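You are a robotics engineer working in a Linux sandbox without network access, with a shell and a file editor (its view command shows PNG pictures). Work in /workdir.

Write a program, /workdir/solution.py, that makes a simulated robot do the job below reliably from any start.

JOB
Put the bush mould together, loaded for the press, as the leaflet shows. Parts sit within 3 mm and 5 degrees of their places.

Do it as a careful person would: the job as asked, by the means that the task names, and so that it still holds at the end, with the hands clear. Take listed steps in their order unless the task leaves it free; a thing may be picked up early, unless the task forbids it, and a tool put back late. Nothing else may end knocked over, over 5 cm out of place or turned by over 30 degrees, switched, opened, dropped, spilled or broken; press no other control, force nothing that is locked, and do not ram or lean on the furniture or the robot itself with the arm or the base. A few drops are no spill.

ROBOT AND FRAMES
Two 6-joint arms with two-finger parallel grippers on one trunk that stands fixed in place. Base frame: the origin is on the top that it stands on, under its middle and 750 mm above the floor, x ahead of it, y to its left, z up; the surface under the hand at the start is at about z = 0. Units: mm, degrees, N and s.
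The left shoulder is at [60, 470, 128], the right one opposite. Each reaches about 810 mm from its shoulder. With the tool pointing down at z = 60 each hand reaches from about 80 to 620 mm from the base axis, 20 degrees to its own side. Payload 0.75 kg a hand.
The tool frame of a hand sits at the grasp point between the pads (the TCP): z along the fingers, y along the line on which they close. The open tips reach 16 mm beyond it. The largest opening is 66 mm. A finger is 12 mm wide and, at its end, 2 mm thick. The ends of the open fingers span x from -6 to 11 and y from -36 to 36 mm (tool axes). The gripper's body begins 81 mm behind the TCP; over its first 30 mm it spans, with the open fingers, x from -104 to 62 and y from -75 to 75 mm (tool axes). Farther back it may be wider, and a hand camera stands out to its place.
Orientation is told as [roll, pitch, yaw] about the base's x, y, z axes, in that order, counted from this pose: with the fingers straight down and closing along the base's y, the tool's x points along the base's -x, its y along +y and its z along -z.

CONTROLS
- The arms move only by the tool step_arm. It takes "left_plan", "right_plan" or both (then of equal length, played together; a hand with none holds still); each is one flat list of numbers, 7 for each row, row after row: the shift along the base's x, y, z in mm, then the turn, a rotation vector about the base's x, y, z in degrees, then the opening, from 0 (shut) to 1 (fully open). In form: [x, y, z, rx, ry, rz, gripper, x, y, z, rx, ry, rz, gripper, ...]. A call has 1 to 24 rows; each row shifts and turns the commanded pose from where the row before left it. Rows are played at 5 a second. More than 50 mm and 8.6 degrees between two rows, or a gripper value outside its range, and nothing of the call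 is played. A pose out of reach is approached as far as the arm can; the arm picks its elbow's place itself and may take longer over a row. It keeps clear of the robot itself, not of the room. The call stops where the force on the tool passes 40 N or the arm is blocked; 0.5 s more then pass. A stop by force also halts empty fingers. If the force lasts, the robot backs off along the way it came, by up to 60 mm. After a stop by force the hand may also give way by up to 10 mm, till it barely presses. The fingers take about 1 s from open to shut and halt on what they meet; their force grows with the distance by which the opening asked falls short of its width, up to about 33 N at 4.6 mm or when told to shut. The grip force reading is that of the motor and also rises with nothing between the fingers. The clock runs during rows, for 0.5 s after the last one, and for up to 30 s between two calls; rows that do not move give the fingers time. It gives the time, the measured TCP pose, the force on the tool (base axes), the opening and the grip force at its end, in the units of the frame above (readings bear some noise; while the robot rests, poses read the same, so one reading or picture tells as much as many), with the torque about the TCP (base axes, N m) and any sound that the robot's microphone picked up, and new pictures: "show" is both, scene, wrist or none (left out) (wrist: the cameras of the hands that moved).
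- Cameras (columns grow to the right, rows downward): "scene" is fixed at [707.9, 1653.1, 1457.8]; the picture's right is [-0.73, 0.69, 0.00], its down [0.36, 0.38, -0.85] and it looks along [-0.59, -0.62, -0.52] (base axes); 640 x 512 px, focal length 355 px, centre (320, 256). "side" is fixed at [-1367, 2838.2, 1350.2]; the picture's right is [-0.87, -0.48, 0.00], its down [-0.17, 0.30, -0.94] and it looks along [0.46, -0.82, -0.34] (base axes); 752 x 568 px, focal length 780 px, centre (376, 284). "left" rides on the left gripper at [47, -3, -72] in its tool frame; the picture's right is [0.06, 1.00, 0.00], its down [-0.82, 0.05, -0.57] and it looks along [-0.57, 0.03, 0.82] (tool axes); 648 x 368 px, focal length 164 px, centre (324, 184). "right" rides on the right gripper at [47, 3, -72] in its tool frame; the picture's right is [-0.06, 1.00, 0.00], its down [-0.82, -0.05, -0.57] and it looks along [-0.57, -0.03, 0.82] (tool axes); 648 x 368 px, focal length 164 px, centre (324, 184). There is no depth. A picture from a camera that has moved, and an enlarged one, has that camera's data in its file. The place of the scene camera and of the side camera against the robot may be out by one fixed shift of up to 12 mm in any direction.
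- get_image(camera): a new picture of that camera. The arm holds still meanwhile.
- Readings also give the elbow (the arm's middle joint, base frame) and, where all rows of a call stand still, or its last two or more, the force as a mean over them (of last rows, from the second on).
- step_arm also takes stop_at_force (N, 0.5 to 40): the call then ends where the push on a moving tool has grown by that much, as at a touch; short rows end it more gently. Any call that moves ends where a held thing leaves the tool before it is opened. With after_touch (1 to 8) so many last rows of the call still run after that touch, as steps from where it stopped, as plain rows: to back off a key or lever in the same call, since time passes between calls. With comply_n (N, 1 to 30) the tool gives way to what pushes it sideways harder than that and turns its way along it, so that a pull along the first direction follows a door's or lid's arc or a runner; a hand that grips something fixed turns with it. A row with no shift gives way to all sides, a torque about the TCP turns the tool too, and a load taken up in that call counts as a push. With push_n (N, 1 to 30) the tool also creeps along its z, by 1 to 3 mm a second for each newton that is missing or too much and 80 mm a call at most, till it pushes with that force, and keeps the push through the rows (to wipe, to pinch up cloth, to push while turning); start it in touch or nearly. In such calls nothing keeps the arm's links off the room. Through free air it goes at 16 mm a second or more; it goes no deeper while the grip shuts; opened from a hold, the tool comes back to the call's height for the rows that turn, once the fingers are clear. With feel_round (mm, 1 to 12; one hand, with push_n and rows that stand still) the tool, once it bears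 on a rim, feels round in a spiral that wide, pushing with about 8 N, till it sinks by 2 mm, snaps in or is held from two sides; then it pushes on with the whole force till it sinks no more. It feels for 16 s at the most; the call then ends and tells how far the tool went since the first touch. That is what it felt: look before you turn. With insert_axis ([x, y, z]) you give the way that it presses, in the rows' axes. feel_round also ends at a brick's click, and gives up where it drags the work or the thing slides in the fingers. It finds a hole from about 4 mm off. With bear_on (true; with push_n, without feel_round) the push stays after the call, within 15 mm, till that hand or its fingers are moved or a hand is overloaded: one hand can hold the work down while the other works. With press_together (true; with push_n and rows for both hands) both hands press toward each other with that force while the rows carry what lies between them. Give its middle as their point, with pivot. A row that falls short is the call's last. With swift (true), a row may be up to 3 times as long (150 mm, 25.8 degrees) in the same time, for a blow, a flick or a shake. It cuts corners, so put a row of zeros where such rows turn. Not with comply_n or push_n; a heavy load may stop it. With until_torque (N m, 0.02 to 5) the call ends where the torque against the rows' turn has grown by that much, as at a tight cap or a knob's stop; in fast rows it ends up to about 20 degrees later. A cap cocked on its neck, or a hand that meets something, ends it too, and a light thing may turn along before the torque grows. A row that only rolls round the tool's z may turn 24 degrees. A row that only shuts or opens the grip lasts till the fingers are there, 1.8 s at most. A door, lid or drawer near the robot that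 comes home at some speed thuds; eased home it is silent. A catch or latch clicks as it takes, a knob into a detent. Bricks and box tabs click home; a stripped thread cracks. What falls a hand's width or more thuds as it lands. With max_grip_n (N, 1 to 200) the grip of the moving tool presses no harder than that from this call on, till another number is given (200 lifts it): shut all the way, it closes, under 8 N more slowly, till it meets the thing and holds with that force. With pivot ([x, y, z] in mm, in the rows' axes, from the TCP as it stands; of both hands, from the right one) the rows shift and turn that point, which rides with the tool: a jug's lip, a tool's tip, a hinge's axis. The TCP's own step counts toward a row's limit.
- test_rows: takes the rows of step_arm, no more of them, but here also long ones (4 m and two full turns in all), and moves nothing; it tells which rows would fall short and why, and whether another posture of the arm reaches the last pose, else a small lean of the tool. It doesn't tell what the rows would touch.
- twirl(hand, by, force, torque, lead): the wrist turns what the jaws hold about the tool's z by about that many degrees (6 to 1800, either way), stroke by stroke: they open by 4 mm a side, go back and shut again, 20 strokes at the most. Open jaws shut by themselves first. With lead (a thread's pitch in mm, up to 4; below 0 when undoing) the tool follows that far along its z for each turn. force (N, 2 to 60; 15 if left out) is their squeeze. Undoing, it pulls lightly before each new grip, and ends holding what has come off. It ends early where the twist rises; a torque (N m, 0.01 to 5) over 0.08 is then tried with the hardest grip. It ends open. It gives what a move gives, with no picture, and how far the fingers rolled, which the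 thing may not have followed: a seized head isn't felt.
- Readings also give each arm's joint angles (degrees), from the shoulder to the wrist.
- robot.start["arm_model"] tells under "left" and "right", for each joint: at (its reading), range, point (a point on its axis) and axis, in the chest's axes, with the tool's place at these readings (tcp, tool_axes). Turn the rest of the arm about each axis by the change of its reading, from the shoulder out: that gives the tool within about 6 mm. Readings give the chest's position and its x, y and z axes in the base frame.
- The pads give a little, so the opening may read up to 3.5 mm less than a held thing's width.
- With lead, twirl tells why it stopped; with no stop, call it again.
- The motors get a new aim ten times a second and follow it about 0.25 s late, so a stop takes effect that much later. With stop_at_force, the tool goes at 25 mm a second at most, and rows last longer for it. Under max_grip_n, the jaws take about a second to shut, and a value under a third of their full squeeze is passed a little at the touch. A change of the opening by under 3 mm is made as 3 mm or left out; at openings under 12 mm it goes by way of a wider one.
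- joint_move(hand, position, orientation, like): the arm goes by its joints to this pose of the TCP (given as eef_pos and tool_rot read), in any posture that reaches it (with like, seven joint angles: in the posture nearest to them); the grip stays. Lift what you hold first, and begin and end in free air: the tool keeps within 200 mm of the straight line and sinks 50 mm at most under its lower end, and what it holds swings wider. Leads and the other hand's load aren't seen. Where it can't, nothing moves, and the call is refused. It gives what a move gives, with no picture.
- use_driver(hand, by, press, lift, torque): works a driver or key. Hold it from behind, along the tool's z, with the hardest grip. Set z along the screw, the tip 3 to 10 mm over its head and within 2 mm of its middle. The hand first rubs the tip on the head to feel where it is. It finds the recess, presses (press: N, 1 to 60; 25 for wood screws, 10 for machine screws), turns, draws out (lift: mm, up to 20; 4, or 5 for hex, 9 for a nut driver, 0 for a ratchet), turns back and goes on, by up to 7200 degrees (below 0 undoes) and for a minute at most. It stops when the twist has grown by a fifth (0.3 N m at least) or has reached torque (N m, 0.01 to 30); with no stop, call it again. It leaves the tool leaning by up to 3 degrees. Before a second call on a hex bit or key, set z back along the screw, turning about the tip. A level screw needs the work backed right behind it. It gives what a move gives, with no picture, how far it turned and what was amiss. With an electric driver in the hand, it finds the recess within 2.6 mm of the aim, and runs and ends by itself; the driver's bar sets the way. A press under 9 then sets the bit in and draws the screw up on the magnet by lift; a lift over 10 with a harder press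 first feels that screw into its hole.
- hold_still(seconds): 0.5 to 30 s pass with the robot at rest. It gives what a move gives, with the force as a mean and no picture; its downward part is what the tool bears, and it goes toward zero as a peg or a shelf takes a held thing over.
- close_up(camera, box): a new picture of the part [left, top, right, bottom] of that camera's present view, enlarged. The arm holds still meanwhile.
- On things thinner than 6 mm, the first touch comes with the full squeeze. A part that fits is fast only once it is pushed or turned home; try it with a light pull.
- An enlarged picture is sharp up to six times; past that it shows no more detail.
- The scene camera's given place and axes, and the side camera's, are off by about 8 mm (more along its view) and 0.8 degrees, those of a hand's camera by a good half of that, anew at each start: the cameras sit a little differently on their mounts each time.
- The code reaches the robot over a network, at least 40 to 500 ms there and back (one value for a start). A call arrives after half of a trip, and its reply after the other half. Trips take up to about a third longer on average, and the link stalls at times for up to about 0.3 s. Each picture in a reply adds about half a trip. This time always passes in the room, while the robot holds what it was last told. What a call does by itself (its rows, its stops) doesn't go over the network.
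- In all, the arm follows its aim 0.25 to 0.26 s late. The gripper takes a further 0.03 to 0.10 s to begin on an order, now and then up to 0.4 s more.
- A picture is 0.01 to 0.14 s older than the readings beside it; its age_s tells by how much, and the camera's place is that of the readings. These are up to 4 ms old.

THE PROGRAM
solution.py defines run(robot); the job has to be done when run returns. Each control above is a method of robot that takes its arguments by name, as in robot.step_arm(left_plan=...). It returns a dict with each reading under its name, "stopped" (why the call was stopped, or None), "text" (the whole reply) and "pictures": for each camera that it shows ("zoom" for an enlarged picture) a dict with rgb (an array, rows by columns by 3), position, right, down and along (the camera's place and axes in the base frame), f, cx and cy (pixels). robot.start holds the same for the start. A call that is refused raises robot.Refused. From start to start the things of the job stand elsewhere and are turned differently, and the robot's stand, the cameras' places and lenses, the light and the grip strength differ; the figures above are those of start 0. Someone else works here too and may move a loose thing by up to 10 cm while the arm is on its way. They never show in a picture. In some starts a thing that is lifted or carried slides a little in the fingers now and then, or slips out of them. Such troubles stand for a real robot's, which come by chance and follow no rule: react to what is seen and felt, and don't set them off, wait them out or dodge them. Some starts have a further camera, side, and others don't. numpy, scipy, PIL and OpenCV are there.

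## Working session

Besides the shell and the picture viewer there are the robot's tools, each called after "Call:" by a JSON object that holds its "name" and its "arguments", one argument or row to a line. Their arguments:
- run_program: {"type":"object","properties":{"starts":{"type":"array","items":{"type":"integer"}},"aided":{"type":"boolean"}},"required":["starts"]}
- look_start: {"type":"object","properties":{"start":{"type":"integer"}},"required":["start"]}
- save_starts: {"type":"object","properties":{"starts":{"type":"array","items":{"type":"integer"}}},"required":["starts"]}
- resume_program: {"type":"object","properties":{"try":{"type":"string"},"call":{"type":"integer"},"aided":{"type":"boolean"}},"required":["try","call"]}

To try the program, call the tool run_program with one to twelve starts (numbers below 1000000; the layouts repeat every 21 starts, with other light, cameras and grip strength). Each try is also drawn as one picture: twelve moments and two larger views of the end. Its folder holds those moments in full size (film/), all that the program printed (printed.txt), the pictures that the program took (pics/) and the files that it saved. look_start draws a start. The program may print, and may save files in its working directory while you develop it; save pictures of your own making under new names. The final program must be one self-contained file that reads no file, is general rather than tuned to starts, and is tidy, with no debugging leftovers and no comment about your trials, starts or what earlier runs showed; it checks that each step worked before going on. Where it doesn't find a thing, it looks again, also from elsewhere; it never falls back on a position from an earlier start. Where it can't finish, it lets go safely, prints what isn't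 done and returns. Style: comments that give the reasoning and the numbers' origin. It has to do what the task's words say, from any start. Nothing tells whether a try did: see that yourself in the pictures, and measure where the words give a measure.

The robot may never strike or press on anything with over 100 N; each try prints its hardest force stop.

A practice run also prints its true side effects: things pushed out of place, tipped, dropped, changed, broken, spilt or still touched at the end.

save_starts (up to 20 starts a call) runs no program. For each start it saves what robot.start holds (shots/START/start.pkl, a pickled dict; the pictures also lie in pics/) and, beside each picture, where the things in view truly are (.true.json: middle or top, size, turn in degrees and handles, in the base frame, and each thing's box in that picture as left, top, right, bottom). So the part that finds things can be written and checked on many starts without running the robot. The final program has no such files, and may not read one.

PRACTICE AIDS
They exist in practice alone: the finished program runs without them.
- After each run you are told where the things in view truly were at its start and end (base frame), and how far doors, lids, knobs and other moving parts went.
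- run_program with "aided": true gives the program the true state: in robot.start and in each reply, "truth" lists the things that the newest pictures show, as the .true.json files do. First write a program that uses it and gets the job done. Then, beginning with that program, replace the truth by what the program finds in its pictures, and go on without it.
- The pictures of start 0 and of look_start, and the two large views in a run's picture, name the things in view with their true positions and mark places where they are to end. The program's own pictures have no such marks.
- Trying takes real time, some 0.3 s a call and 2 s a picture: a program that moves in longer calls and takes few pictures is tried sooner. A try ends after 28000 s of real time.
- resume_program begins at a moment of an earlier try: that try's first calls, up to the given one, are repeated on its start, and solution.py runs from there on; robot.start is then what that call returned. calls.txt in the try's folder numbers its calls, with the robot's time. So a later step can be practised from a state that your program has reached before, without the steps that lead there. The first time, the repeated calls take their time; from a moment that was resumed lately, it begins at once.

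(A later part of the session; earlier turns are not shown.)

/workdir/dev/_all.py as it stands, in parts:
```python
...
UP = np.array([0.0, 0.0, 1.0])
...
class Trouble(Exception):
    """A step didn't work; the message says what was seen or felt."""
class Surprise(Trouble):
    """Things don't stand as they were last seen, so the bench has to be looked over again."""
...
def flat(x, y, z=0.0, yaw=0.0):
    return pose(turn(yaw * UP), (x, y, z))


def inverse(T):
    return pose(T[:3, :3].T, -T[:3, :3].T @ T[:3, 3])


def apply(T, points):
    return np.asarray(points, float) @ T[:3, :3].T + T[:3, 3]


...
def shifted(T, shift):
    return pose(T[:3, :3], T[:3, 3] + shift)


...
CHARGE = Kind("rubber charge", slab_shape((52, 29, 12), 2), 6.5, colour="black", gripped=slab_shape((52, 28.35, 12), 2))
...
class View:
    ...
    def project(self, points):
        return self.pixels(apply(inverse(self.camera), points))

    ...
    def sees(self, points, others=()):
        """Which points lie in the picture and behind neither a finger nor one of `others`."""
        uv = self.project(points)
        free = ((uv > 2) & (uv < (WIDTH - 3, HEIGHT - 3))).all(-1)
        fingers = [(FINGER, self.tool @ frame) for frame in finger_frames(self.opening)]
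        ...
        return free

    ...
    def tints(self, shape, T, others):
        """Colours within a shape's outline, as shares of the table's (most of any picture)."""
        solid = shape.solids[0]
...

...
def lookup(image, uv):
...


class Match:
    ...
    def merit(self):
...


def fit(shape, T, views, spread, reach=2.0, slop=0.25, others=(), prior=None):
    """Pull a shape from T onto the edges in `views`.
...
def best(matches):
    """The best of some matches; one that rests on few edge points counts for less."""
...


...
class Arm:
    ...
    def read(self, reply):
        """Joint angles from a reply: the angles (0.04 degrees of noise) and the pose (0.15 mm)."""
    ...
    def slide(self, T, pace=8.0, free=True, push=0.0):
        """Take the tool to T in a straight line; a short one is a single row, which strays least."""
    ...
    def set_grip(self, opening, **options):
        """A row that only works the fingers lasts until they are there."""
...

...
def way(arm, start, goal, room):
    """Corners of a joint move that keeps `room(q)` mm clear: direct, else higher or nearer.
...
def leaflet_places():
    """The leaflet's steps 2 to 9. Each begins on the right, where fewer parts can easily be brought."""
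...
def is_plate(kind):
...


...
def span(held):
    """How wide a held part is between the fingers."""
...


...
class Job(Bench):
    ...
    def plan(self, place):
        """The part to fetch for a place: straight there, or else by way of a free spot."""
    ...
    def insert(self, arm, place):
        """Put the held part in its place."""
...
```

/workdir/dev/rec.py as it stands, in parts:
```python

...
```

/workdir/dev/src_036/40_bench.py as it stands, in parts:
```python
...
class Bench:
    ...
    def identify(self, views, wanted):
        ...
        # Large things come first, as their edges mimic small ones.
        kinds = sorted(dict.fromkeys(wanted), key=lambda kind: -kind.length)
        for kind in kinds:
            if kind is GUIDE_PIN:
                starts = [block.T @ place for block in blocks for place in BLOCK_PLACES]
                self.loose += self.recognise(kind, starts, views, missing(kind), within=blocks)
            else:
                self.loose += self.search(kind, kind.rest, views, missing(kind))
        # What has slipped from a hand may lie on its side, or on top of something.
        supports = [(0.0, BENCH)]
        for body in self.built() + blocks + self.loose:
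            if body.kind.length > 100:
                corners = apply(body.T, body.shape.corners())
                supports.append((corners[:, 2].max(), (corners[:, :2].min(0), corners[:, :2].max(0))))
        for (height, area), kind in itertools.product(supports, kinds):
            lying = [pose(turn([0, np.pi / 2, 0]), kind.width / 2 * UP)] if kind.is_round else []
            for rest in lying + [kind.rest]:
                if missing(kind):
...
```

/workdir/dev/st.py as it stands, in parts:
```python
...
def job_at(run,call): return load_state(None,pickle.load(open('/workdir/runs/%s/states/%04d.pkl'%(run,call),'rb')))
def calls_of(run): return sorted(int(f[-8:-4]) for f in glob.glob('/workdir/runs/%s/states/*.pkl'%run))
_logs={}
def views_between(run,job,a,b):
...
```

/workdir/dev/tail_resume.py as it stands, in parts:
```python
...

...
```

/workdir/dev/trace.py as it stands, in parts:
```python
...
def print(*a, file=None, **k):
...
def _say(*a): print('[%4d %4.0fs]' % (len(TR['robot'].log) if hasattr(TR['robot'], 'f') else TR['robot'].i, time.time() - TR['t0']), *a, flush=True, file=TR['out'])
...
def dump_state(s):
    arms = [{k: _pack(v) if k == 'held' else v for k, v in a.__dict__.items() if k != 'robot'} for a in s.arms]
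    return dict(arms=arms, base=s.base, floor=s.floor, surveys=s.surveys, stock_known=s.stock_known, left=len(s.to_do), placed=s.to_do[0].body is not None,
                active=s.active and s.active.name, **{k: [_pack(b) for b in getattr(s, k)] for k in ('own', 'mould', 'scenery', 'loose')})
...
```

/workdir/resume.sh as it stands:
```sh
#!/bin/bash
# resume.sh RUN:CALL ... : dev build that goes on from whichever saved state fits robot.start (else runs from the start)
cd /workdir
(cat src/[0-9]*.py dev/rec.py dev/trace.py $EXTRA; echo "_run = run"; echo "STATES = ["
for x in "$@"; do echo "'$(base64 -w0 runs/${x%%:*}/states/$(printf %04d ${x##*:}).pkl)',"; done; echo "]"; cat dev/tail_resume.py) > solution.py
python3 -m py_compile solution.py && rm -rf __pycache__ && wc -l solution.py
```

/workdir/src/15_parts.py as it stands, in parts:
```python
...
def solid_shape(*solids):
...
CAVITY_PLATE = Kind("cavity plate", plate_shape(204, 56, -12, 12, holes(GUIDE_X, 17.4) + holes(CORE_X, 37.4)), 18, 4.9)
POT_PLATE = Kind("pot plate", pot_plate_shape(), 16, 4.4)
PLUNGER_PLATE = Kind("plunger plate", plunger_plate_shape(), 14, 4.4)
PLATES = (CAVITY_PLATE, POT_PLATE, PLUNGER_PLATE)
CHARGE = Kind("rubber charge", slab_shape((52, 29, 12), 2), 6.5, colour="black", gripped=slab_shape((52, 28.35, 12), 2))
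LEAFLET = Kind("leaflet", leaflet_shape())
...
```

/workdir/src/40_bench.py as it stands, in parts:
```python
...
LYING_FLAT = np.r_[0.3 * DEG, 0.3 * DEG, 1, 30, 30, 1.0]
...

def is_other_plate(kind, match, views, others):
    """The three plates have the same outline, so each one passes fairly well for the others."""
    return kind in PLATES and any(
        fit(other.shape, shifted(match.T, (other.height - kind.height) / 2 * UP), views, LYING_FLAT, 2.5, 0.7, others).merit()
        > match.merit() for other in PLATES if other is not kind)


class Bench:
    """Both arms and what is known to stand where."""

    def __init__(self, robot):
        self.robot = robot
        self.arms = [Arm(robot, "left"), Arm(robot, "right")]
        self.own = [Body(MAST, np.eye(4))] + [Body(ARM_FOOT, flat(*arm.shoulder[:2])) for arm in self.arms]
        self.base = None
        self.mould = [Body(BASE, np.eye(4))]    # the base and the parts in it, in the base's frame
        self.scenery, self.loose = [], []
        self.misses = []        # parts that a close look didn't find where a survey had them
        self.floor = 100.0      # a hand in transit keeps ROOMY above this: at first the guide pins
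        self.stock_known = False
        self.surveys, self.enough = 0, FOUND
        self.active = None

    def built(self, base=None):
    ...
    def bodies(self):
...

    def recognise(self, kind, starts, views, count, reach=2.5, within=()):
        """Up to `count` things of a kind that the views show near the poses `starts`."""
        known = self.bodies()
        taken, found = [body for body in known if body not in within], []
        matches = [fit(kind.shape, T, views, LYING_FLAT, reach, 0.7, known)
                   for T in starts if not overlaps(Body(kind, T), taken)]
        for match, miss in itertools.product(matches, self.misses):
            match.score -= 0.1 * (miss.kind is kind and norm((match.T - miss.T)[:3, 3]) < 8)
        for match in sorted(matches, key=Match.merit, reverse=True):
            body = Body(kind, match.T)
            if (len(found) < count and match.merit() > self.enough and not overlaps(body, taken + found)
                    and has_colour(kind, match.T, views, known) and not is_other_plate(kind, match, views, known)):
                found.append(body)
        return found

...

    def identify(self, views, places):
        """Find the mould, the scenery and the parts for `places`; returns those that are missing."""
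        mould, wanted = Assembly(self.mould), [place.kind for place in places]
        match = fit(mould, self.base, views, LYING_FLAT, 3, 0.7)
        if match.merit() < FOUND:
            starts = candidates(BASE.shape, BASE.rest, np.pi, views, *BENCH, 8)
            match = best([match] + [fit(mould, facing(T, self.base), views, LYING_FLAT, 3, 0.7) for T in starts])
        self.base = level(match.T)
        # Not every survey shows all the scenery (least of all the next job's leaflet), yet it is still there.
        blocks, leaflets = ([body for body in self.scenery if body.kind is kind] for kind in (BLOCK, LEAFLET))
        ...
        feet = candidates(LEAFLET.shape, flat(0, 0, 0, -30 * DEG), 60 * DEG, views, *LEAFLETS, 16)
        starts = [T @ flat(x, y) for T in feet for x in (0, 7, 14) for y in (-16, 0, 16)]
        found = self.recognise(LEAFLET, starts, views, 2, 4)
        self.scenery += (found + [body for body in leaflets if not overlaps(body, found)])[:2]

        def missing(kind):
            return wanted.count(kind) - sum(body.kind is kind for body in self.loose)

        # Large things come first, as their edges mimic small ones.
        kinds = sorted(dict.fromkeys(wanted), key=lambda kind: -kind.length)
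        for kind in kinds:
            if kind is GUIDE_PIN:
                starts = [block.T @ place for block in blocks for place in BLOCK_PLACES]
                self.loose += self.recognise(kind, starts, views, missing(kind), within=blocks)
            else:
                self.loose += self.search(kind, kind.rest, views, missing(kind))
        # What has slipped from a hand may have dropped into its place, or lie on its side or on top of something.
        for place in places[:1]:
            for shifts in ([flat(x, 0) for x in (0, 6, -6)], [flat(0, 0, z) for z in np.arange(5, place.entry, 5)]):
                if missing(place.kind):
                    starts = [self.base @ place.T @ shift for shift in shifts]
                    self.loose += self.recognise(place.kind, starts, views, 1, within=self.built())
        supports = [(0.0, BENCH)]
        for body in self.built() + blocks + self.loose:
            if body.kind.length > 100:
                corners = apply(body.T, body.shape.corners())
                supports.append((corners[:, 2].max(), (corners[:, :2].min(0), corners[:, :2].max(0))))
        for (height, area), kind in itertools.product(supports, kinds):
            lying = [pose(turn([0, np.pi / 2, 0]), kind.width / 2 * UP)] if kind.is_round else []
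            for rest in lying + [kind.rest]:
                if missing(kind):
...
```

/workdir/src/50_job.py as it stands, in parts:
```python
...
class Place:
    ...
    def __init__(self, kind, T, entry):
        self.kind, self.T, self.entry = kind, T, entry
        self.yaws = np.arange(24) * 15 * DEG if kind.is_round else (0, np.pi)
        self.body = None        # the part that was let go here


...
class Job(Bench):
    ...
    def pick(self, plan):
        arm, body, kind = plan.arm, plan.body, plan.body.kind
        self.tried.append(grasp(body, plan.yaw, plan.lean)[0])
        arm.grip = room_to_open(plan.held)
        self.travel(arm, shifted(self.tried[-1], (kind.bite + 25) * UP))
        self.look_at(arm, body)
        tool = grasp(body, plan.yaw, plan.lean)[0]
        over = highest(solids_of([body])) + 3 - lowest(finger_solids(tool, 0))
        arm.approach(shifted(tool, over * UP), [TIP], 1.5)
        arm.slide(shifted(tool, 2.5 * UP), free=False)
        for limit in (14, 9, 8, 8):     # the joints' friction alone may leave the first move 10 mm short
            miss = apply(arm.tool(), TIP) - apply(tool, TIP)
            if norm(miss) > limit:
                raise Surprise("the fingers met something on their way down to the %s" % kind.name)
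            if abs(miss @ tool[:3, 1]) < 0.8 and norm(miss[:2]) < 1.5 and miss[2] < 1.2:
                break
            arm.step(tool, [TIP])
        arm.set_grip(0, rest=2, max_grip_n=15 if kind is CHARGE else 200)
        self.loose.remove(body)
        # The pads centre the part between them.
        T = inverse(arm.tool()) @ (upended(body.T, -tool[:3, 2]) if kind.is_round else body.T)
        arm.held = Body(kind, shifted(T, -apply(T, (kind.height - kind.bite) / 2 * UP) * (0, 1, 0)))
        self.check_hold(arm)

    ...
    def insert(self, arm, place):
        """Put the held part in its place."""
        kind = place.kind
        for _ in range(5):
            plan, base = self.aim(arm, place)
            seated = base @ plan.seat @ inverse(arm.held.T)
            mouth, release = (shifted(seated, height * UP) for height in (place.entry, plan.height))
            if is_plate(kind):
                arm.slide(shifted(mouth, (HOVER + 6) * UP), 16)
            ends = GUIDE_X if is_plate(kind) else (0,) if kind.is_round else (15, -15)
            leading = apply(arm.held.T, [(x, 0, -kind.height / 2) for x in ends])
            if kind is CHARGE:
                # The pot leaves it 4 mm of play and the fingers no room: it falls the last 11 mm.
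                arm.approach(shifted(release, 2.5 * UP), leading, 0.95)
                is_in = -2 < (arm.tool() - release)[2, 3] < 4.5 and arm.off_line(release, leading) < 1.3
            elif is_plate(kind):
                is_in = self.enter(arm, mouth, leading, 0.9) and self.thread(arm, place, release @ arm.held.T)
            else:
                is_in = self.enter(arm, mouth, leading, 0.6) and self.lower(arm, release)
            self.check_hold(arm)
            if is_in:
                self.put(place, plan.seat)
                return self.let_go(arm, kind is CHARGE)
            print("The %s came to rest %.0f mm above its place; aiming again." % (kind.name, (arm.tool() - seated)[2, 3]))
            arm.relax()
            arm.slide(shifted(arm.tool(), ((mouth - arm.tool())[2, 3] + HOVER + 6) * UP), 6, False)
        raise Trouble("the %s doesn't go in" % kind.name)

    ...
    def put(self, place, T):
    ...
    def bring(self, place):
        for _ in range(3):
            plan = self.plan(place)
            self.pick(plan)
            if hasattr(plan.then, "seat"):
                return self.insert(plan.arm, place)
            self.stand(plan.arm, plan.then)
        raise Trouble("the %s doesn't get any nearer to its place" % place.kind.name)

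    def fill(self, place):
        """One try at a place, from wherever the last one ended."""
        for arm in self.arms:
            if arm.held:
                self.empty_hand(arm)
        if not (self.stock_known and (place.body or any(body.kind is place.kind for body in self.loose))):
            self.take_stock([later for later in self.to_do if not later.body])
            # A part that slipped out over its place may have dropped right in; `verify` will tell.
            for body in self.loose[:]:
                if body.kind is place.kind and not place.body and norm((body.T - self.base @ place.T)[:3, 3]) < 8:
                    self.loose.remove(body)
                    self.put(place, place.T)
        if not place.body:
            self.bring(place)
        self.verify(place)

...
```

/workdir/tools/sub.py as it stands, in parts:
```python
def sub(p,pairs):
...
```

```bash
cd /workdir; for r in 042_start116 042_start125 043_start116 044_start125; do grep -hE "FULL|EMPTY|SITS" runs/$r/trace.txt | cut -c14-130 | grep -B1 -A2 FULL | grep -v '^--' | awk '{print}' | sed 's/deg.*mm home/home/' ; done | cut -c1-90 | head -120
```

```text
  SITS guide pin [-0.1  0.1  0. ] home 0.76 raised 0.76
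FULL  guide pin 0.63 colour 1 other 0 at [0.5 0.6 0.4] (0.6s)
EMPTY core pin 0.23 colour 1 other 0 at [-0.  -0.1 15.3] (0.4s)
  SITS core pin [-6.  -2.8  0. ] home 0.06 raised 0.24
  SITS core pin [ 0.1  0.  -0. ] home 0.73 raised 0.72
FULL  core pin 0.58 colour 1 other 0 at [ 2.1  1.2 -2.1] (0.5s)
EMPTY core pin 0.20 colour 1 other 0 at [-5.3 -3.7 -0.5] (0.6s)
  SITS core pin [-5.5 -1.8 -0. ] home 0.06 raised 0.21
  SITS core pin [ 0.1 -0.   0. ] home 0.68 raised 0.68
FULL  core pin 0.52 colour 1 other 0 at [ 1.4  0.7 -1.1] (0.7s)
EMPTY inner tube 0.30 colour 0 other 0 at [ 2.   3.6 -0.7] (0.8s)
  SITS inner tube [ 0.1 -0.  -0. ] home 0.17 raised 0.20
  SITS inner tube [ 0.2 -0.   0. ] home 0.76 raised 0.78
FULL  inner tube 0.69 colour 1 other 0 at [-0.1 -0.5  0.6] (0.7s)
EMPTY inner tube 0.25 colour 0 other 0 at [-5.9 -1.2  7.9] (0.8s)
  SITS inner tube [0.2 0.1 0. ] home 0.15 raised 0.16
  SITS inner tube [ 0.2 -0.   0. ] home 0.74 raised 0.79
FULL  inner tube 0.51 colour 1 other 0 at [-1.3  2.1 -0.2] (0.9s)
EMPTY cavity plate 0.21 colour 1 other 1 at [-1.7  0.4 71.1] (5.3s)
  SITS cavity plate [3.5 0.4 0.4] home 0.13 raised 0.41
  SITS guide pin [-0.   0.1  0. ] home 0.74 raised 0.75
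FULL  guide pin 0.73 colour 1 other 0 at [-0.1 -0.2  0.7] (0.4s)
EMPTY core pin 0.29 colour 1 other 0 at [ 0.2 -0.4 15.6] (0.5s)
  SITS core pin [-5.2 -2.9 -0. ] home 0.06 raised 0.25
  SITS core pin [ 0. -0.  0.] home 0.72 raised 0.72
FULL  core pin 0.60 colour 1 other 0 at [-0.3 -0.9  0.3] (0.7s)
EMPTY core pin 0.21 colour 1 other 0 at [-0.1 -0.5 15.4] (0.6s)
  SITS core pin [-7.1  4.  -0. ] home 0.06 raised 0.23
  SITS core pin [-0. -0. -0.] home 0.68 raised 0.69
FULL  core pin 0.73 colour 1 other 0 at [ 0.1 -0.   0.7] (0.5s)
EMPTY inner tube 0.30 colour 0 other 0 at [3.5 1.7 0.5] (0.5s)
  SITS inner tube [ 0.2  0.1 -0. ] home 0.15 raised 0.16
  SITS inner tube [0.1 0.  0. ] home 0.74 raised 0.75
FULL  inner tube 0.69 colour 1 other 0 at [-0.7 -0.5  0.6] (0.7s)
EMPTY inner tube 0.29 colour 0 other 0 at [-2.2 -2.8  0.4] (0.6s)
  SITS inner tube [0.2 0.1 0. ] home 0.15 raised 0.17
  SITS inner tube [-0.  0.  0.] home 0.71 raised 0.74
FULL  inner tube 0.68 colour 1 other 0 at [-0.8 -1.   0.6] (1.0s)
EMPTY cavity plate 0.19 colour 1 other 1 at [ 4.2 -0.9 39. ] (6.6s)
  SITS cavity plate [8.4 1.9 1.7] home 0.17 raised 0.43
  SITS cavity plate [-0.8 -0.2 -0. ] home 0.58 raised 0.59
FULL  cavity plate 0.59 colour 1 other 0 at [ 0.4 -0.1  1. ] (3.8s)
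EMPTY outer shell 0.32 colour 1 other 0 at [3.9 0.1 6.9] (0.8s)
  SITS outer shell [-9.8  5.   0. ] home 0.22 raised 0.29
  SITS outer shell [-0.1 -0.  -0. ] home 0.60 raised 0.60
FULL  outer shell 0.52 colour 1 other 0 at [ 0.8 -0.3  1.2] (1.0s)
EMPTY outer shell 0.33 colour 1 other 0 at [ 1.3 -0.3  2.2] (1.1s)
  SITS outer shell [5.5 3.8 0.1] home 0.20 raised 0.27
  SITS outer shell [-0.1 -0.   0. ] home 0.62 raised 0.60
FULL  outer shell 0.49 colour 1 other 0 at [0.3 0.9 1.3] (1.0s)
EMPTY pot plate 0.32 colour 1 other 1 at [ 0.4 -0.5  0.8] (3.8s)
  SITS pot plate [ 0.  -0.2 -0.1] home 0.27 raised 0.28
  SITS pot plate [-0.7  0.3  0.2] home 0.78 raised 0.80
FULL  pot plate 0.64 colour 1 other 0 at [-3.3  0.8 -2.1] (2.7s)
EMPTY rubber charge 0.47 colour 0 other 0 at [-5.5 -0.1 -1. ] (0.6s)
  SITS rubber charge [-0.4  1.5 -0.5] home 0.34 raised 0.59
  SITS rubber charge [ 0.  -0.  -0.4] home 0.68 raised 0.71
FULL  rubber charge 0.57 colour 1 other 0 at [3.3 1.7 6.2] (0.5s)
EMPTY rubber charge 0.60 colour 0 other 0 at [ 0.   0.1 -1.8] (0.5s)
  SITS rubber charge [ 3.6 -1.  -0.1] home 0.41 raised 0.76
  SITS rubber charge [ 0.   0.  -0.2] home 0.81 raised 0.77
FULL  rubber charge 0.56 colour 1 other 0 at [-8.3 -1.9 12.5] (0.9s)
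EMPTY plunger plate 0.33 colour 1 other 1 at [-4.6 -3.2 -1. ] (1.6s)
  SITS plunger plate [-2.7  0.2  0.6] home 0.25 raised 0.30
  SITS plunger plate [-0.1 -0.   0.1] home 0.76 raised 0.77
FULL  plunger plate 0.63 colour 1 other 0 at [ 2.2 -0.2 -1.7] (1.1s)
  SITS cavity plate [-0.5  0.1 -0.2] home 0.73 raised 0.73
FULL  cavity plate 0.69 colour 1 other 0 at [-0.3 -0.3  0.9] (4.4s)
EMPTY outer shell 0.36 colour 1 other 0 at [ 3.  -2.5  6. ] (0.7s)
  SITS outer shell [ 5.8 -3.4 -0. ] home 0.19 raised 0.27
  SITS outer shell [-0.   0.2 -0. ] home 0.55 raised 0.54
FULL  outer shell 0.58 colour 1 other 0 at [-0.9 -0.2  1. ] (0.9s)
EMPTY outer shell 0.30 colour 1 other 0 at [-1.1 -0.7  2.3] (0.8s)
  SITS outer shell [6.2 3.3 0. ] home 0.21 raised 0.28
  SITS outer shell [-0.2  0.1 -0. ] home 0.54 raised 0.55
FULL  outer shell 0.59 colour 1 other 0 at [-0.7 -1.   2. ] (1.3s)
EMPTY pot plate 0.38 colour 1 other 1 at [-1.8  1.9 10.3] (4.3s)
  SITS pot plate [-2.  -0.9 -2.4] home 0.38 raised 0.46
  SITS pot plate [-1.  -0.2  0.1] home 0.80 raised 0.81
FULL  pot plate 0.74 colour 1 other 0 at [ 0.6 -0.6  0.8] (2.5s)
EMPTY rubber charge 0.47 colour 0 other 0 at [ 5.9 -4.8  4.7] (0.4s)
  SITS rubber charge [-0.3  0.4  0.1] home 0.31 raised 0.64
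  SITS rubber charge [-0.  -0.  -0.3] home 0.79 raised 0.82
FULL  rubber charge 0.62 colour 1 other 0 at [ 0.5 -1.2  0.9] (0.6s)
EMPTY rubber charge 0.43 colour 0 other 0 at [ 5.1 -1.1  0.9] (0.6s)
  SITS rubber charge [-2.7  0.9 -0.1] home 0.44 raised 0.75
  SITS rubber charge [ 0.  -0.  -0.4] home 0.63 raised 0.64
FULL  rubber charge 0.76 colour 1 other 0 at [-0.  -0.5  0.7] (0.9s)
EMPTY plunger plate 0.46 colour 1 other 0 at [ 4.2  0.3 -2.6] (1.9s)
  SITS plunger plate [6.3 4.1 2.3] home 0.27 raised 0.37
  SITS plunger plate [-0.5  0.1  0.5] home 0.84 raised 0.85
FULL  plunger plate 0.83 colour 1 other 0 at [ 0.7 -0.4  1. ] (1.2s)
```

```bash
cd /workdir/tools; python3 - <<'E'
from sub import sub
s = open('../src/40_bench.py').read()
a = s.index('def is_other_plate'); b = s.index('class Bench')
sub('src/40_bench.py', [
 (s[a:b], '''def has_hollows(kind, T, views, others):
    """The three plates have one outline; the cavities or the pot between the guide holes tell them
    apart. Half of these edges or more show on the right plate, a third at most on another."""
    if kind not in (CAVITY_PLATE, POT_PLATE):
        return True
    hollows, edges = solid_shape(*kind.shape.solids), kind.shape.sharp
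    hollows.sharp = edges[(np.abs(edges[:, 0, :2]) < (70, 25)).all(1)]
    return fit(hollows, T, views, LYING_FLAT / 100, 0.7, 0.7, others).score > 0.4


'''),
 ('''    def recognise(self, kind, starts, views, count, reach=2.5, within=()):
        """Up to `count` things of a kind that the views show near the poses `starts`."""
        known = self.bodies()
        taken, found = [body for body in known if body not in within], []
''', '''    def recognise(self, kind, starts, views, count, reach=2.5, sunk=False):
        """Up to `count` things of a kind that the views show near the poses `starts`. Unless they
        are `sunk` in something, they can't be where another thing is."""
        known = self.bodies()
        taken, found = [] if sunk else known, []
'''),
 ('and not is_other_plate(kind, match, views, known)):', 'and has_hollows(kind, match.T, views, known)):'),
 ('missing(kind), within=blocks)', 'missing(kind), sunk=True)'),
 ('views, 1, within=self.built())', 'views, 1, sunk=True)'),
])
sub('src/15_parts.py', [('PLATES = (CAVITY_PLATE, POT_PLATE, PLUNGER_PLATE)\n', '')])
E
cd ../dev; cat > t37.py <<'E'
from st import *
run='046_start116'
def go(state,spans):
    for a,b in spans:
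        job=job_at(run,state);V=[v for v in views_between(run,job,a,b) if abs(v.f-327)<3];t=time.time()
        miss=job.identify(V,job.to_do)
        print(a,b,[k.name for k in miss],[(x.kind.name[:5],x.T[:3,3].round().astype(int).tolist()) for x in job.loose if x.kind is job.to_do[0].kind or x.kind.length>100],'%.0fs'%(time.time()-t),flush=True)
go(69,[(69,101),(101,132),(132,163)])
go(309,[(309,341),(341,372),(372,403)])
E
timeout 570 python3 t37.py
```

```text
69 101 [] [('cavit', [166, -286, 13]), ('pot p', [117, -49, 11]), ('plung', [367, -272, 12]), ('core ', [537, -285, 20]), ('core ', [229, 21, 26])] 29s
101 132 ['core pin'] [('cavit', [166, -286, 12]), ('pot p', [117, -50, 10]), ('plung', [366, -272, 12]), ('core ', [536, -285, 20])] 39s
132 163 [] [('cavit', [165, -287, 12]), ('pot p', [117, -50, 10]), ('plung', [366, -272, 11]), ('core ', [228, 23, 28]), ('core ', [228, 23, 29])] 22s
309 341 [] [('cavit', [165, -287, 12]), ('pot p', [117, -50, 10]), ('plung', [366, -272, 11]), ('inner', [208, 179, 12]), ('inner', [143, 110, 13]), ('inner', [223, -24, 37])] 21s
341 372 [] [('cavit', [166, -286, 12]), ('pot p', [117, -50, 11]), ('plung', [366, -271, 13]), ('inner', [208, 179, 13]), ('inner', [143, 111, 13]), ('inner', [223, -25, 36])] 24s
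372 403 [] [('cavit', [166, -286, 12]), ('pot p', [117, -50, 10]), ('plung', [366, -272, 12]), ('inner', [143, 111, 13]), ('inner', [208, 179, 12]), ('inner', [223, -26, 34])] 21s
```

```bash
cd /workdir/tools; python3 - <<'E'
from sub import sub
sub('src/40_bench.py', [
 ('''        """Up to `count` things of a kind that the views show near the poses `starts`. Unless they
        are `sunk` in something, they can't be where another thing is."""''',
  '''        """Up to `count` things of a kind that the views show near the poses `starts`. They can't
        be where another thing is, unless they are `sunk` in the mould or the pin block."""'''),
 ('taken, found = [] if sunk else known, []', 'taken, found = self.loose if sunk else known, []'),
])
sub('src/50_job.py', [('raise Trouble("the %s doesn\'t go in" % kind.name)', 'raise Surprise("the %s doesn\'t go in" % kind.name)')])
E
cd ..; grep -n "class Trouble" -B1 -A8 src/*; cat >> dev/x_drop.py <<'E'
_persist2 = Job.persist
Job.persist = lambda s, action, tries, *a: _persist2(s, action, min(tries, 4), *a)
E
EXTRA=dev/x_drop.py ./resume.sh 042_start116:153
```

```text
src/10_geom.py-7-
src/10_geom.py:8:class Trouble(Exception):
src/10_geom.py-9-    """A step didn't work; the message says what was seen or felt."""
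src/10_geom.py-10-
src/10_geom.py-11-
src/10_geom.py-12-class Surprise(Trouble):
src/10_geom.py-13-    """Things don't stand as they were last seen, so the bench has to be looked over again."""
src/10_geom.py-14-
src/10_geom.py-15-
src/10_geom.py-16-def turn(vector):
2080 solution.py
```

Call:
{"name": "resume_program", "arguments": {
  "try": "042_start116",
  "call": 153,
  "aided": true
}}

```text
start 116: the program ran to its end; ended at 1541 s after 706 calls; force stops 0; side effects: none; picture: runs/047_start116/film.png
truly, at the start (base frame, mm): mould base middle [230.0, 26.0, 12.0], turned -97.0 degrees; guide pin middle [379.0, 126.0, 50.0], turned -86.0 degrees; guide pin middle [395.0, -82.0, 50.0], turned -86.0 degrees; core pin middle [155.0, 216.0, 20.0], turned 63.0 degrees; inner tube middle [143.0, 113.0, 12.0], turned -164.0 degrees; outer shell middle [273.0, 317.0, 12.0], turned 161.0 degrees; core pin middle [311.0, 13.0, 20.0], turned 118.0 degrees; inner tube middle [207.0, 182.0, 12.0], turned 165.0 degrees; outer shell middle [422.0, 383.0, 12.0], turned 50.0 degrees; core pin middle [541.0, -277.0, 20.0], turned 75.0 degrees; inner tube middle [401.0, 229.0, 12.0], turned 86.0 degrees; outer shell middle [323.0, 219.0, 12.0], turned 54.0 degrees; cavity plate middle [172.0, -283.0, 12.0], turned 162.0 degrees; pot plate middle [119.0, -48.0, 10.0], turned -90.0 degrees; rubber charge middle [28.0, 139.0, 6.0], turned 118.0 degrees; rubber charge middle [3.0, 218.0, 6.0], turned -112.0 degrees
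truly, at the end (base frame, mm): mould base middle [230.0, 26.0, 12.0], turned -97.0 degrees; guide pin middle [240.0, 111.0, 51.0], turned -108.0 degrees; guide pin middle [220.0, -59.0, 51.0], turned -63.0 degrees; core pin middle [224.0, -21.0, 27.0], turned 50.0 degrees; inner tube middle [236.0, 73.0, 36.0], turned -171.0 degrees; outer shell middle [230.0, 26.0, 36.0], turned 128.0 degrees; core pin middle [230.0, 26.0, 27.0], turned 95.0 degrees; inner tube middle [224.0, -20.0, 36.0], turned 121.0 degrees; outer shell middle [225.0, -21.0, 36.0], turned -31.0 degrees; core pin middle [235.0, 73.0, 27.0], turned -8.0 degrees; inner tube middle [230.0, 26.0, 36.0], turned 45.0 degrees; outer shell middle [235.0, 73.0, 36.0], turned 9.0 degrees; cavity plate middle [230.0, 26.0, 36.0], turned -97.0 degrees; pot plate middle [230.0, 26.0, 58.0], turned -97.0 degrees; rubber charge middle [227.0, -3.0, 70.0], turned 84.0 degrees; rubber charge middle [226.0, -2.0, 58.0], turned -97.0 degrees
The core pin came to rest 5 mm above its place; aiming again.
Trying again: the fingers stand 0.0 mm apart, so they don't hold the core pin.
Trying again: the fingers stand 0.0 mm apart, so they don't hold the inner tube.
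Trying again: the fingers stand 0.0 mm apart, so they don't hold the inner tube.
Trying again: the fingers stand 0.0 mm apart, so they don't hold the cavity plate.
Trying again: the fingers stand 0.0 mm apart, so they don't hold the outer shell.
Trying again: the fingers stand 0.0 mm apart, so they don't hold the outer shell.
Trying again: the fingers stand 0.0 mm apart, so they don't hold the pot plate.
Trying again: the fingers stand 0.0 mm apart, so they don't hold the rubber charge.
Trying again: the rubber charge sits 28.3 mm and 1.8 degrees off its place.
Trying again: the fingers stand 0.0 mm apart, so they don't hold the rubber charge.
Stopping, as the rubber charge sits 16.4 mm and 3.7 degrees off its place. Not in the mould: rubber charge, rubber charge, plunger plate.
```

```bash
cd /workdir; grep -E "INJECT|PLAN|SITS|stock|!|Trying|CHARGES" runs/047_start116/trace.txt | sed "s/('pin block'.*'leaflet'[^)]*)//" | cut -c1-260 | awk '/pot plate 0.0/{p=1} p'; ls runs/047_start116/states
```

```text
[ 505  972s] PLAN pot plate 0.0 left from [117. -49.] ease 19.2/21.1 lean 0 
[ 527 1003s] INJECT drop in pot plate opening 0.0 [([230.0, 26.0, 58.0], 0)]
[ 527 1003s]   ! lower the fingers stand 0.0 mm apart, so they don't hold the pot plate 
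[ 527 1003s]   ! thread the fingers stand 0.0 mm apart, so they don't hold the pot plate 
[ 527 1003s]   ! fill the fingers stand 0.0 mm apart, so they don't hold the pot plate 
Trying again: the fingers stand 0.0 mm apart, so they don't hold the pot plate.
[ 558 1063s] stock: missing [] [228.5  22.9] [, ('plunger plate', [366, -272, 12]), ('rubber charge', [4, 219, 5]), ('rubber charge', [29, 139, 7]), ('pot plate', [229, 26, 56])]
[ 560 1083s]   SITS pot plate [-0.6 -0.1 -0. ] deg [-0.2  0.4 -0.7] mm home 0.62 raised 0.63
[ 560 1083s] PLAN rubber charge 28.5 left from [  4. 219.] ease 21.1/21.1 lean 0 
[ 577 1111s] INJECT drop over rubber charge opening 0.0 [([28.0, 139.0, 6.0], 0), ([226.0, -2.0, 58.0], 0)]
[ 580 1114s]   ! fill the fingers stand 0.0 mm apart, so they don't hold the rubber charge 
Trying again: the fingers stand 0.0 mm apart, so they don't hold the rubber charge.
[ 611 1175s] stock: missing [] [228.4  22.7] [, ('plunger plate', [366, -272, 11]), ('rubber charge', [29, 139, 7]), ('rubber charge', [369, -186, 5])]
[ 611 1176s] PLAN rubber charge 28.5 left from [ 29. 139.] ease 21.1/21.1 lean 0 
[ 629 1222s]   SITS rubber charge [-3.2 -0.1  0.3] deg [ 2.8  0.6 26.3] mm home 0.28 raised 0.63
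[ 631 1225s]   SITS rubber charge [ 2.6  0.7 -0.2] deg [ 0.8  1.3 18.8] mm home 0.38 raised 0.61
[ 634 1232s]   SITS rubber charge [-1.5 -1.  -0. ] deg [ 3.3 -1.1 28.1] mm home 0.43 raised 0.78
[ 634 1232s]   ! verify the rubber charge sits 28.3 mm and 1.8 degrees off its place 
[ 634 1232s]   ! fill the rubber charge sits 28.3 mm and 1.8 degrees off its place 
Trying again: the rubber charge sits 28.3 mm and 1.8 degrees off its place.
[ 634 1232s] PLAN rubber charge 28.5 right from [223.  -9.] ease 21.2/21.2 lean 0 
[ 644 1244s]   ! pick the fingers stand 0.0 mm apart, so they don't hold the rubber charge 
[ 644 1244s]   ! fill the fingers stand 0.0 mm apart, so they don't hold the rubber charge 
Trying again: the fingers stand 0.0 mm apart, so they don't hold the rubber charge.
[ 676 1315s] stock: missing [] [229.1  22.7] [, ('plunger plate', [367, -272, 12]), ('rubber charge', [223, -5, 71]), ('rubber charge', [230, 59, 72])]
[ 676 1315s] PLAN rubber charge 28.5 right from [223.  -5.] ease 21.2/21.2 lean 0 
[ 696 1363s]   SITS rubber charge [ 1.2  0.6 -0.1] deg [ 0.8  0.4 11.9] mm home 0.25 raised 0.61
[ 699 1370s]   SITS rubber charge [-4.3 -0.1 -0.1] deg [ 0.9 -0.7 25.1] mm home 0.42 raised 0.68
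[ 702 1377s]   SITS rubber charge [-3.6  1.  -0.2] deg [ 0.8  1.5 16.3] mm home 0.25 raised 0.49
[ 702 1377s]   ! verify the rubber charge sits 16.4 mm and 3.7 degrees off its place 
[ 702 1377s]   ! fill the rubber charge sits 16.4 mm and 3.7 degrees off its place 
0000.pkl
0054.pkl
0071.pkl
0105.pkl
0131.pkl
0160.pkl
0194.pkl
0212.pkl
0245.pkl
0273.pkl
0295.pkl
0329.pkl
0354.pkl
0419.pkl
0439.pkl
0473.pkl
0505.pkl
0527.pkl
0560.pkl
0580.pkl
0634.pkl
0644.pkl
```

```bash
cd /workdir/dev; cat > t38.py <<'E'
from st import *
import st
def rep(tag,job,V):
    known=job.bodies()
    for pl in leaflet_places()[-3:-1]:
        m=best(fit(CHARGE.shape,job.base@pl.T@flat(x,0),V,LYING_FLAT,2.5,.7,known) for x in (0,6,-6))
        r=best(fit(CHARGE.shape,job.base@pl.T@flat(0,0,z),V,LYING_FLAT,2.5,.7,known) for z in (5,10,15))
        out=[]
        for q in (m,r):
            t=np.vstack([v.tints(CHARGE.shape,q.T,known) for v in V]).mean(1)
            P=apply(q.T,[(x,y,6) for x in(-15,0,15) for y in(-6,6)]);u=[]
            for v in V:
                p=P[v.sees(P,known)]
                if len(p): u+=list((lookup(v.smooth,v.project(p)[None])[0]/v.table).mean(1))
            out.append('%.2f z%.0f corners %s inner %s'%(q.merit(),(inverse(job.base@pl.T)@q.T)[2,3],np.percentile(t,[25,50]).round(2),np.percentile(u,[25,50]).round(2)))
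        print(tag,pl.T[0,3],' | '.join(out),flush=True)
def surveys(run,job):
    V=[v for v in views_between(run,job,0,10**6) if abs(v.f-327)<3];G=[[V[0]]]
    for a,b in zip(V,V[1:]):
        if b.call-a.call>5: G.append([])
        G[-1].append(b)
    return [g for g in G if len(g)>=10]
for run,state in (('047_start116',560),('043_start116',None),('044_start125',None)):
    c=calls_of(run)
    state=state or [k for k in c if job_at(run,k).to_do[0].kind is CHARGE][0]
    job=job_at(run,state)
    for g in surveys(run,job):
        if g[-1].call>state-40: rep('%s %d'%(run,g[0].call),job,g)
    st._logs.clear()
E
timeout 570 python3 t38.py
```

```text
047_start116 529 28.5 0.48 z-1 corners [0.71 0.76] inner [0.75 0.78] | 0.43 z13 corners [0.55 0.72] inner [0.62 0.71]
047_start116 529 -28.5 0.47 z-0 corners [0.67 0.76] inner [0.72 0.79] | 0.32 z13 corners [0.57 0.72] inner [0.66 0.73]
047_start116 582 28.5 0.44 z1 corners [0.22 0.27] inner [0.29 0.3 ] | 0.46 z12 corners [0.26 0.28] inner [0.27 0.29]
047_start116 582 -28.5 0.57 z-3 corners [0.72 0.93] inner [0.83 0.96] | 0.51 z9 corners [0.59 0.82] inner [0.7  0.86]
047_start116 647 28.5 0.25 z1 corners [0.13 0.22] inner [0.22 0.29] | 0.55 z13 corners [0.17 0.28] inner [0.29 0.3 ]
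047_start116 647 -28.5 0.29 z0 corners [0.31 0.39] inner [0.32 0.62] | 0.51 z14 corners [0.22 0.39] inner [0.17 0.33]
043_start116 263 28.5 0.47 z-1 corners [0.74 0.8 ] inner [0.79 0.83] | 0.38 z2 corners [0.65 0.77] inner [0.72 0.82]
043_start116 263 -28.5 0.47 z-1 corners [0.73 0.79] inner [0.79 0.83] | 0.32 z9 corners [0.61 0.75] inner [0.72 0.76]
043_start116 324 28.5 0.48 z1 corners [0.21 0.27] inner [0.28 0.3 ] | 0.45 z5 corners [0.21 0.27] inner [0.28 0.3 ]
043_start116 324 -28.5 0.61 z-2 corners [0.72 0.94] inner [0.84 0.97] | 0.47 z9 corners [0.61 0.82] inner [0.7  0.86]
043_start116 384 28.5 0.53 z1 corners [0.23 0.28] inner [0.28 0.29] | 0.49 z7 corners [0.21 0.26] inner [0.26 0.28]
043_start116 384 -28.5 0.47 z1 corners [0.24 0.28] inner [0.28 0.29] | 0.53 z7 corners [0.21 0.27] inner [0.25 0.28]
043_start116 449 28.5 0.05 z-1 corners [0.84 0.87] inner [0.84 0.86] | 0.05 z10 corners [0.82 0.86] inner [0.81 0.85]
043_start116 449 -28.5 0.04 z-0 corners [0.74 0.79] inner [0.73 0.84] | 0.05 z15 corners [0.71 0.83] inner [0.7  0.82]
044_start125 261 28.5 0.47 z-1 corners [0.53 0.65] inner [0.61 0.72] | 0.37 z12 corners [0.47 0.63] inner [0.56 0.6 ]
044_start125 261 -28.5 0.46 z-1 corners [0.53 0.62] inner [0.5 0.7] | 0.50 z11 corners [0.41 0.53] inner [0.43 0.53]
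044_start125 324 28.5 0.62 z1 corners [0.23 0.25] inner [0.29 0.29] | 0.62 z1 corners [0.23 0.25] inner [0.29 0.29]
044_start125 324 -28.5 0.42 z-2 corners [0.69 0.77] inner [0.77 0.82] | 0.38 z4 corners [0.66 0.76] inner [0.72 0.78]
044_start125 409 28.5 0.39 z1 corners [0.26 0.28] inner [0.27 0.28] | 0.47 z10 corners [0.25 0.28] inner [0.27 0.28]
044_start125 409 -28.5 0.77 z1 corners [0.23 0.26] inner [0.28 0.29] | 0.64 z4 corners [0.23 0.25] inner [0.28 0.29]
044_start125 474 28.5 0.04 z0 corners [0.78 0.82] inner [0.78 0.8 ] | 0.26 z15 corners [0.77 0.81] inner [0.77 0.78]
044_start125 474 -28.5 0.03 z0 corners [0.71 0.73] inner [0.71 0.73] | 0.16 z15 corners [0.7  0.71] inner [0.7  0.72]
```

```bash
cd /workdir/tools; python3 - <<'E'
from sub import sub
sub('src/40_bench.py', [
 ('''    def recognise(self, kind, starts, views, count, reach=2.5, sunk=False):''',
  '''    def recognise(self, kind, starts, views, count, reach=2.5, sunk=False, enough=None):'''),
 ('''match.merit() > self.enough and not''', '''match.merit() > (enough or self.enough) and not'''),
 ('''    def identify(self, views, places):
''', '''    def dropped_in(self, place, views):
        """A part that left the hand over its place may have dropped right in, or part of the way.

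        Down there few of its edges show, and a charge's are lost against the pot's walls; but there
        are few poses to try, so a weak match of the right colour is worth a close look.
        """
        seat, heights = self.base @ place.T, [] if place.kind is CHARGE else np.arange(5, place.entry, 5)
        return (self.recognise(place.kind, [seat @ flat(x, 0) for x in (0, 6, -6)], views, 1, sunk=True, enough=0.37)
                or self.recognise(place.kind, [shifted(seat, z * UP) for z in heights], views, 1, sunk=True))

    def identify(self, views, places):
'''),
 ('''        # Large things come first, as their edges mimic small ones.
''', '''        if places and places[0].fetched:
            self.loose += self.dropped_in(places[0], views)
        # Large things come first, as their edges mimic small ones.
'''),
 ('''        # What has slipped from a hand may have dropped into its place, or lie on its side or on top of something.
        for place in places[:1]:
            for shifts in ([flat(x, 0) for x in (0, 6, -6)], [flat(0, 0, z) for z in np.arange(5, place.entry, 5)]):
                if missing(place.kind):
                    starts = [self.base @ place.T @ shift for shift in shifts]
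                    self.loose += self.recognise(place.kind, starts, views, 1, sunk=True)
''', '''        # What has slipped from a hand may lie on its side, or on top of something.
'''),
 ('''        self.misses = []        # parts that a close look didn't find where a survey had them
''', '''        self.misses = []        # what a survey had and was followed up; the same match again counts for less
'''),
])
sub('src/50_job.py', [
 ('''        self.body = None        # the part that was let go here
''', '''        self.fetched = False    # whether a part has been picked up for it
        self.body = None        # the part that was let go here
'''),
 ('''            self.pick(plan)
            if hasattr''', '''            self.pick(plan)
            place.fetched = True
            if hasattr'''),
 ('''            # A part that slipped out over its place may have dropped right in; `verify` will tell.
''', '''            # Whether a part that has dropped into its place sits well, `verify` will tell.
'''),
 ('''                    self.loose.remove(body)
                    self.put(place, place.T)
''', '''                    self.loose.remove(body)
                    self.misses.append(body)
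                    self.put(place, place.T)
'''),
])
E
cd ..; sed -i 's/    if d\[.placed.\]: s.to_do\[0\].body = s.mould\[-1\]/&\n    s.to_do[0].fetched = d.get("fetched", False)/; s/placed=s.to_do\[0\].body is not None,/& fetched=s.to_do[0].fetched,/' dev/trace.py; cat src/[0-9]*.py | awk 'length>125'; cd dev; cat > t37.py <<'E'
from st import *
def go(run,state,spans):
    for a,b in spans:
        job=job_at(run,state);job.to_do[0].fetched=True;V=[v for v in views_between(run,job,a,b) if abs(v.f-327)<3];t=time.time()
        miss=job.identify(V,job.to_do)
        print(a,b,[k.name for k in miss],[(x.kind.name[:5],x.T[:3,3].round().astype(int).tolist()) for x in job.loose if x.kind is job.to_do[0].kind],'%.0fs'%(time.time()-t),flush=True)
go('046_start116',69,[(69,101),(101,132),(132,163)])
go('046_start116',309,[(309,341)])
go('047_start116',580,[(580,611),(527,558),(644,676)])
E
timeout 570 python3 t37.py
```

```text
69 101 [] [('core ', [229, 21, 26]), ('core ', [537, -285, 20])] 38s
101 132 [] [('core ', [229, 20, 25]), ('core ', [536, -285, 20])] 46s
132 163 [] [('core ', [228, 23, 28]), ('core ', [536, -286, 20])] 44s
309 341 [] [('inner', [223, -24, 37]), ('inner', [208, 179, 12]), ('inner', [143, 110, 13])] 34s
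580 611 [] [('rubbe', [224, -6, 59]), ('rubbe', [29, 139, 7])] 32s
527 558 [] [('rubbe', [4, 219, 5]), ('rubbe', [29, 139, 7])] 23s
644 676 ['rubber charge'] [('rubbe', [222, -1, 73])] 40s
```

```bash
cd /workdir; python3 - <<'E'
import sys; sys.path.insert(0,'tools')
from sub import sub
sub('src/40_bench.py', [("# what a survey had and was followed up; the same match again counts for less", "# matches that have been followed up: one that comes up again is likely false")])
E
head -3 runs/047_start116/calls.txt | cut -c1-150; tail -2 runs/047_start116/calls.txt | cut -c1-150; wc -l runs/047_start116/calls.txt; cat tools/sub.py; ls runs/044_start125/states; grep PLAN runs/044_start125/trace.txt
```

```text
1 0.9 s joint_move
2 4.3 s step_arm
3 5.1 s joint_move
858 1539.1 s step_arm
859 1540.7 s step_arm
859 runs/047_start116/calls.txt
def sub(p,pairs):
    p='/workdir/'+p;s=open(p).read()
    for a,b in pairs:
        assert s.count(a)==1,(p,a,s.count(a))
        s=s.replace(a,b)
    open(p,'w').write(s)
0000.pkl
0080.pkl
0104.pkl
0162.pkl
0220.pkl
0295.pkl
0357.pkl
0368.pkl
0440.pkl
[   0    0s] PLAN cavity plate 0.0 right from [ 162. -277.] ease 21.1/21.1 lean 0 
[  80  154s] PLAN outer shell 47.0 right from [ 200. -124.] ease 21.2/21.1 lean 0 
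[ 104  211s] PLAN outer shell 0.0 left from [251. 186.] ease 20.0/19.8 lean 10 
[ 162  342s] PLAN outer shell -47.0 left from [306. 259.] ease 20.6/20.0 lean 0 
[ 220  481s] PLAN pot plate 0.0 right from [ 362. -301.] ease 21.1/21.1 lean 0 
[ 295  651s] PLAN rubber charge 28.5 right from [164. -25.] ease 21.1/21.1 lean 0 
[ 357  755s] PLAN rubber charge -28.5 left from [401. 348.] ease 19.7/18.5 lean 0 
[ 378  795s] PLAN rubber charge -28.5 left from [404. 300.] ease 19.9/18.5 lean 0 
[ 440  900s] PLAN plunger plate 0.0 right from [ 459. -329.] ease 21.1/21.1 lean 0 
```

```bash
cd /workdir; cat > dev/x_redo.py <<'E'
# injected faults: each plate is at first measured 3.5 mm off, so that it is taken out and put in again; second charge dropped
INJ = {}
_measure2 = Job.measure
def _m(s, arm, pl):
    m = _measure2(s, arm, pl)
    if is_plate(pl.kind):
        n = INJ[pl.kind] = INJ.get(pl.kind, 0) + 1
        if n <= 3: m.T = shifted(m.T, (3.2 - m.T[0, 3], 0, 0)); _say('INJECT off')
    return m
Job.measure = _m
_aim2 = Job.aim
def _a(s, arm, pl):
    r = _aim2(s, arm, pl)
    if pl.kind is CHARGE and pl.T[0, 3] < 0 and 'c' not in INJ:
        INJ['c'] = 1; plan, base = r
        arm.slide(shifted(base @ plan.seat @ inverse(arm.held.T), (plan.height + 6) * UP))
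        arm.set_grip(span(arm.held) + 6, rest=3); arm.set_grip(0, rest=2); _say('INJECT drop')
    return r
Job.aim = _a
_persist2 = Job.persist
Job.persist = lambda s, action, tries, *a: _persist2(s, action, min(tries, 5), *a)
E
EXTRA=dev/x_drop.py ./resume.sh 047_start116:560
```

```text
2091 solution.py
```

Call:
{"name": "resume_program", "arguments": {
  "try": "047_start116",
  "call": 713,
  "aided": true
}}

```text
start 116: the program ran to its end; ended at 1468 s after 127 calls; force stops 0; side effects: none; picture: runs/048_start116/film.png
truly, at the start (base frame, mm): mould base middle [230.0, 26.0, 12.0], turned -97.0 degrees; guide pin middle [379.0, 126.0, 50.0], turned -86.0 degrees; guide pin middle [395.0, -82.0, 50.0], turned -86.0 degrees; core pin middle [155.0, 216.0, 20.0], turned 63.0 degrees; inner tube middle [143.0, 113.0, 12.0], turned -164.0 degrees; outer shell middle [273.0, 317.0, 12.0], turned 161.0 degrees; core pin middle [311.0, 13.0, 20.0], turned 118.0 degrees; inner tube middle [207.0, 182.0, 12.0], turned 165.0 degrees; outer shell middle [422.0, 383.0, 12.0], turned 50.0 degrees; core pin middle [541.0, -277.0, 20.0], turned 75.0 degrees; inner tube middle [401.0, 229.0, 12.0], turned 86.0 degrees; outer shell middle [323.0, 219.0, 12.0], turned 54.0 degrees; cavity plate middle [172.0, -283.0, 12.0], turned 162.0 degrees; pot plate middle [119.0, -48.0, 10.0], turned -90.0 degrees; rubber charge middle [28.0, 139.0, 6.0], turned 118.0 degrees; rubber charge middle [3.0, 218.0, 6.0], turned -112.0 degrees
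truly, at the end (base frame, mm): mould base middle [230.0, 26.0, 12.0], turned -97.0 degrees; guide pin middle [240.0, 111.0, 51.0], turned -108.0 degrees; guide pin middle [220.0, -60.0, 51.0], turned -63.0 degrees; core pin middle [224.0, -21.0, 27.0], turned 50.0 degrees; inner tube middle [235.0, 73.0, 36.0], turned -171.0 degrees; outer shell middle [230.0, 26.0, 36.0], turned 129.0 degrees; core pin middle [230.0, 26.0, 27.0], turned 95.0 degrees; inner tube middle [224.0, -20.0, 36.0], turned 121.0 degrees; outer shell middle [225.0, -20.0, 36.0], turned -27.0 degrees; core pin middle [235.0, 73.0, 27.0], turned -8.0 degrees; inner tube middle [230.0, 26.0, 36.0], turned 45.0 degrees; outer shell middle [236.0, 73.0, 36.0], turned 10.0 degrees; cavity plate middle [230.0, 26.0, 36.0], turned -97.0 degrees; pot plate middle [230.0, 26.0, 58.0], turned -97.0 degrees; rubber charge middle [234.0, 55.0, 58.0], turned 84.0 degrees; rubber charge middle [226.0, -3.0, 58.0], turned -95.0 degrees
Trying again: the fingers stand 0.0 mm apart, so they don't hold the rubber charge.
The mould is together and loaded.
```

```bash
cd /workdir; grep -E "INJECT|PLAN|SITS|stock|!|Trying|CHARGES" runs/048_start116/trace.txt | sed "s/('pin block'.*'leaflet'[^)]*)//" | cut -c1-200; EXTRA=dev/x_redo.py ./resume.sh 042_start125:532
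```

```text
[   0    0s] PLAN rubber charge 28.5 left from [  4. 219.] ease 21.1/21.1 lean 0 
[  17   26s] INJECT drop over rubber charge opening 0.0 [([28.0, 139.0, 6.0], 0), ([226.0, -3.0, 58.0], 0)]
[  20   28s]   ! fill the fingers stand 0.0 mm apart, so they don't hold the rubber charge 
Trying again: the fingers stand 0.0 mm apart, so they don't hold the rubber charge.
[  51   72s] stock: missing [] [228.5  22.7] [, ('rubber charge', [223, -6, 58]), ('plunger plate', [366, -272, 11]), ('rubber charge', [29, 139, 7])]
[  54   85s]   SITS rubber charge [0.1 0.  0.4] deg [ 0.8 -1.5  0.2] mm home 0.45 raised 0.58
[  58   90s]   CHARGES [([0.8, -1.5], 0.4)] true [([29.3, -0.1], 1.6)]
[  58   90s] PLAN rubber charge -28.5 left from [ 29. 139.] ease 21.1/21.1 lean 0 
[  80  125s]   SITS rubber charge [-0.  -0.   0.1] deg [-0.4 -1.3  0.3] mm home 0.80 raised 0.82
[  86  138s]   CHARGES [([0.7, -1.3], 0.1), ([-0.6, -1.2], 0.1)] true [([-29.0, -1.8], 0.6), ([29.3, -0.1], 1.6)]
[  86  139s] PLAN plunger plate 0.0 right from [ 366. -272.] ease 20.9/20.7 lean 0 
[ 111  217s] INJECT drop in plunger plate opening 55.8 []
[ 124  267s]   SITS plunger plate [-0.  -0.1  0.1] deg [0.4 0.7 0.3] mm home 0.75 raised 0.76
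2082 solution.py
```

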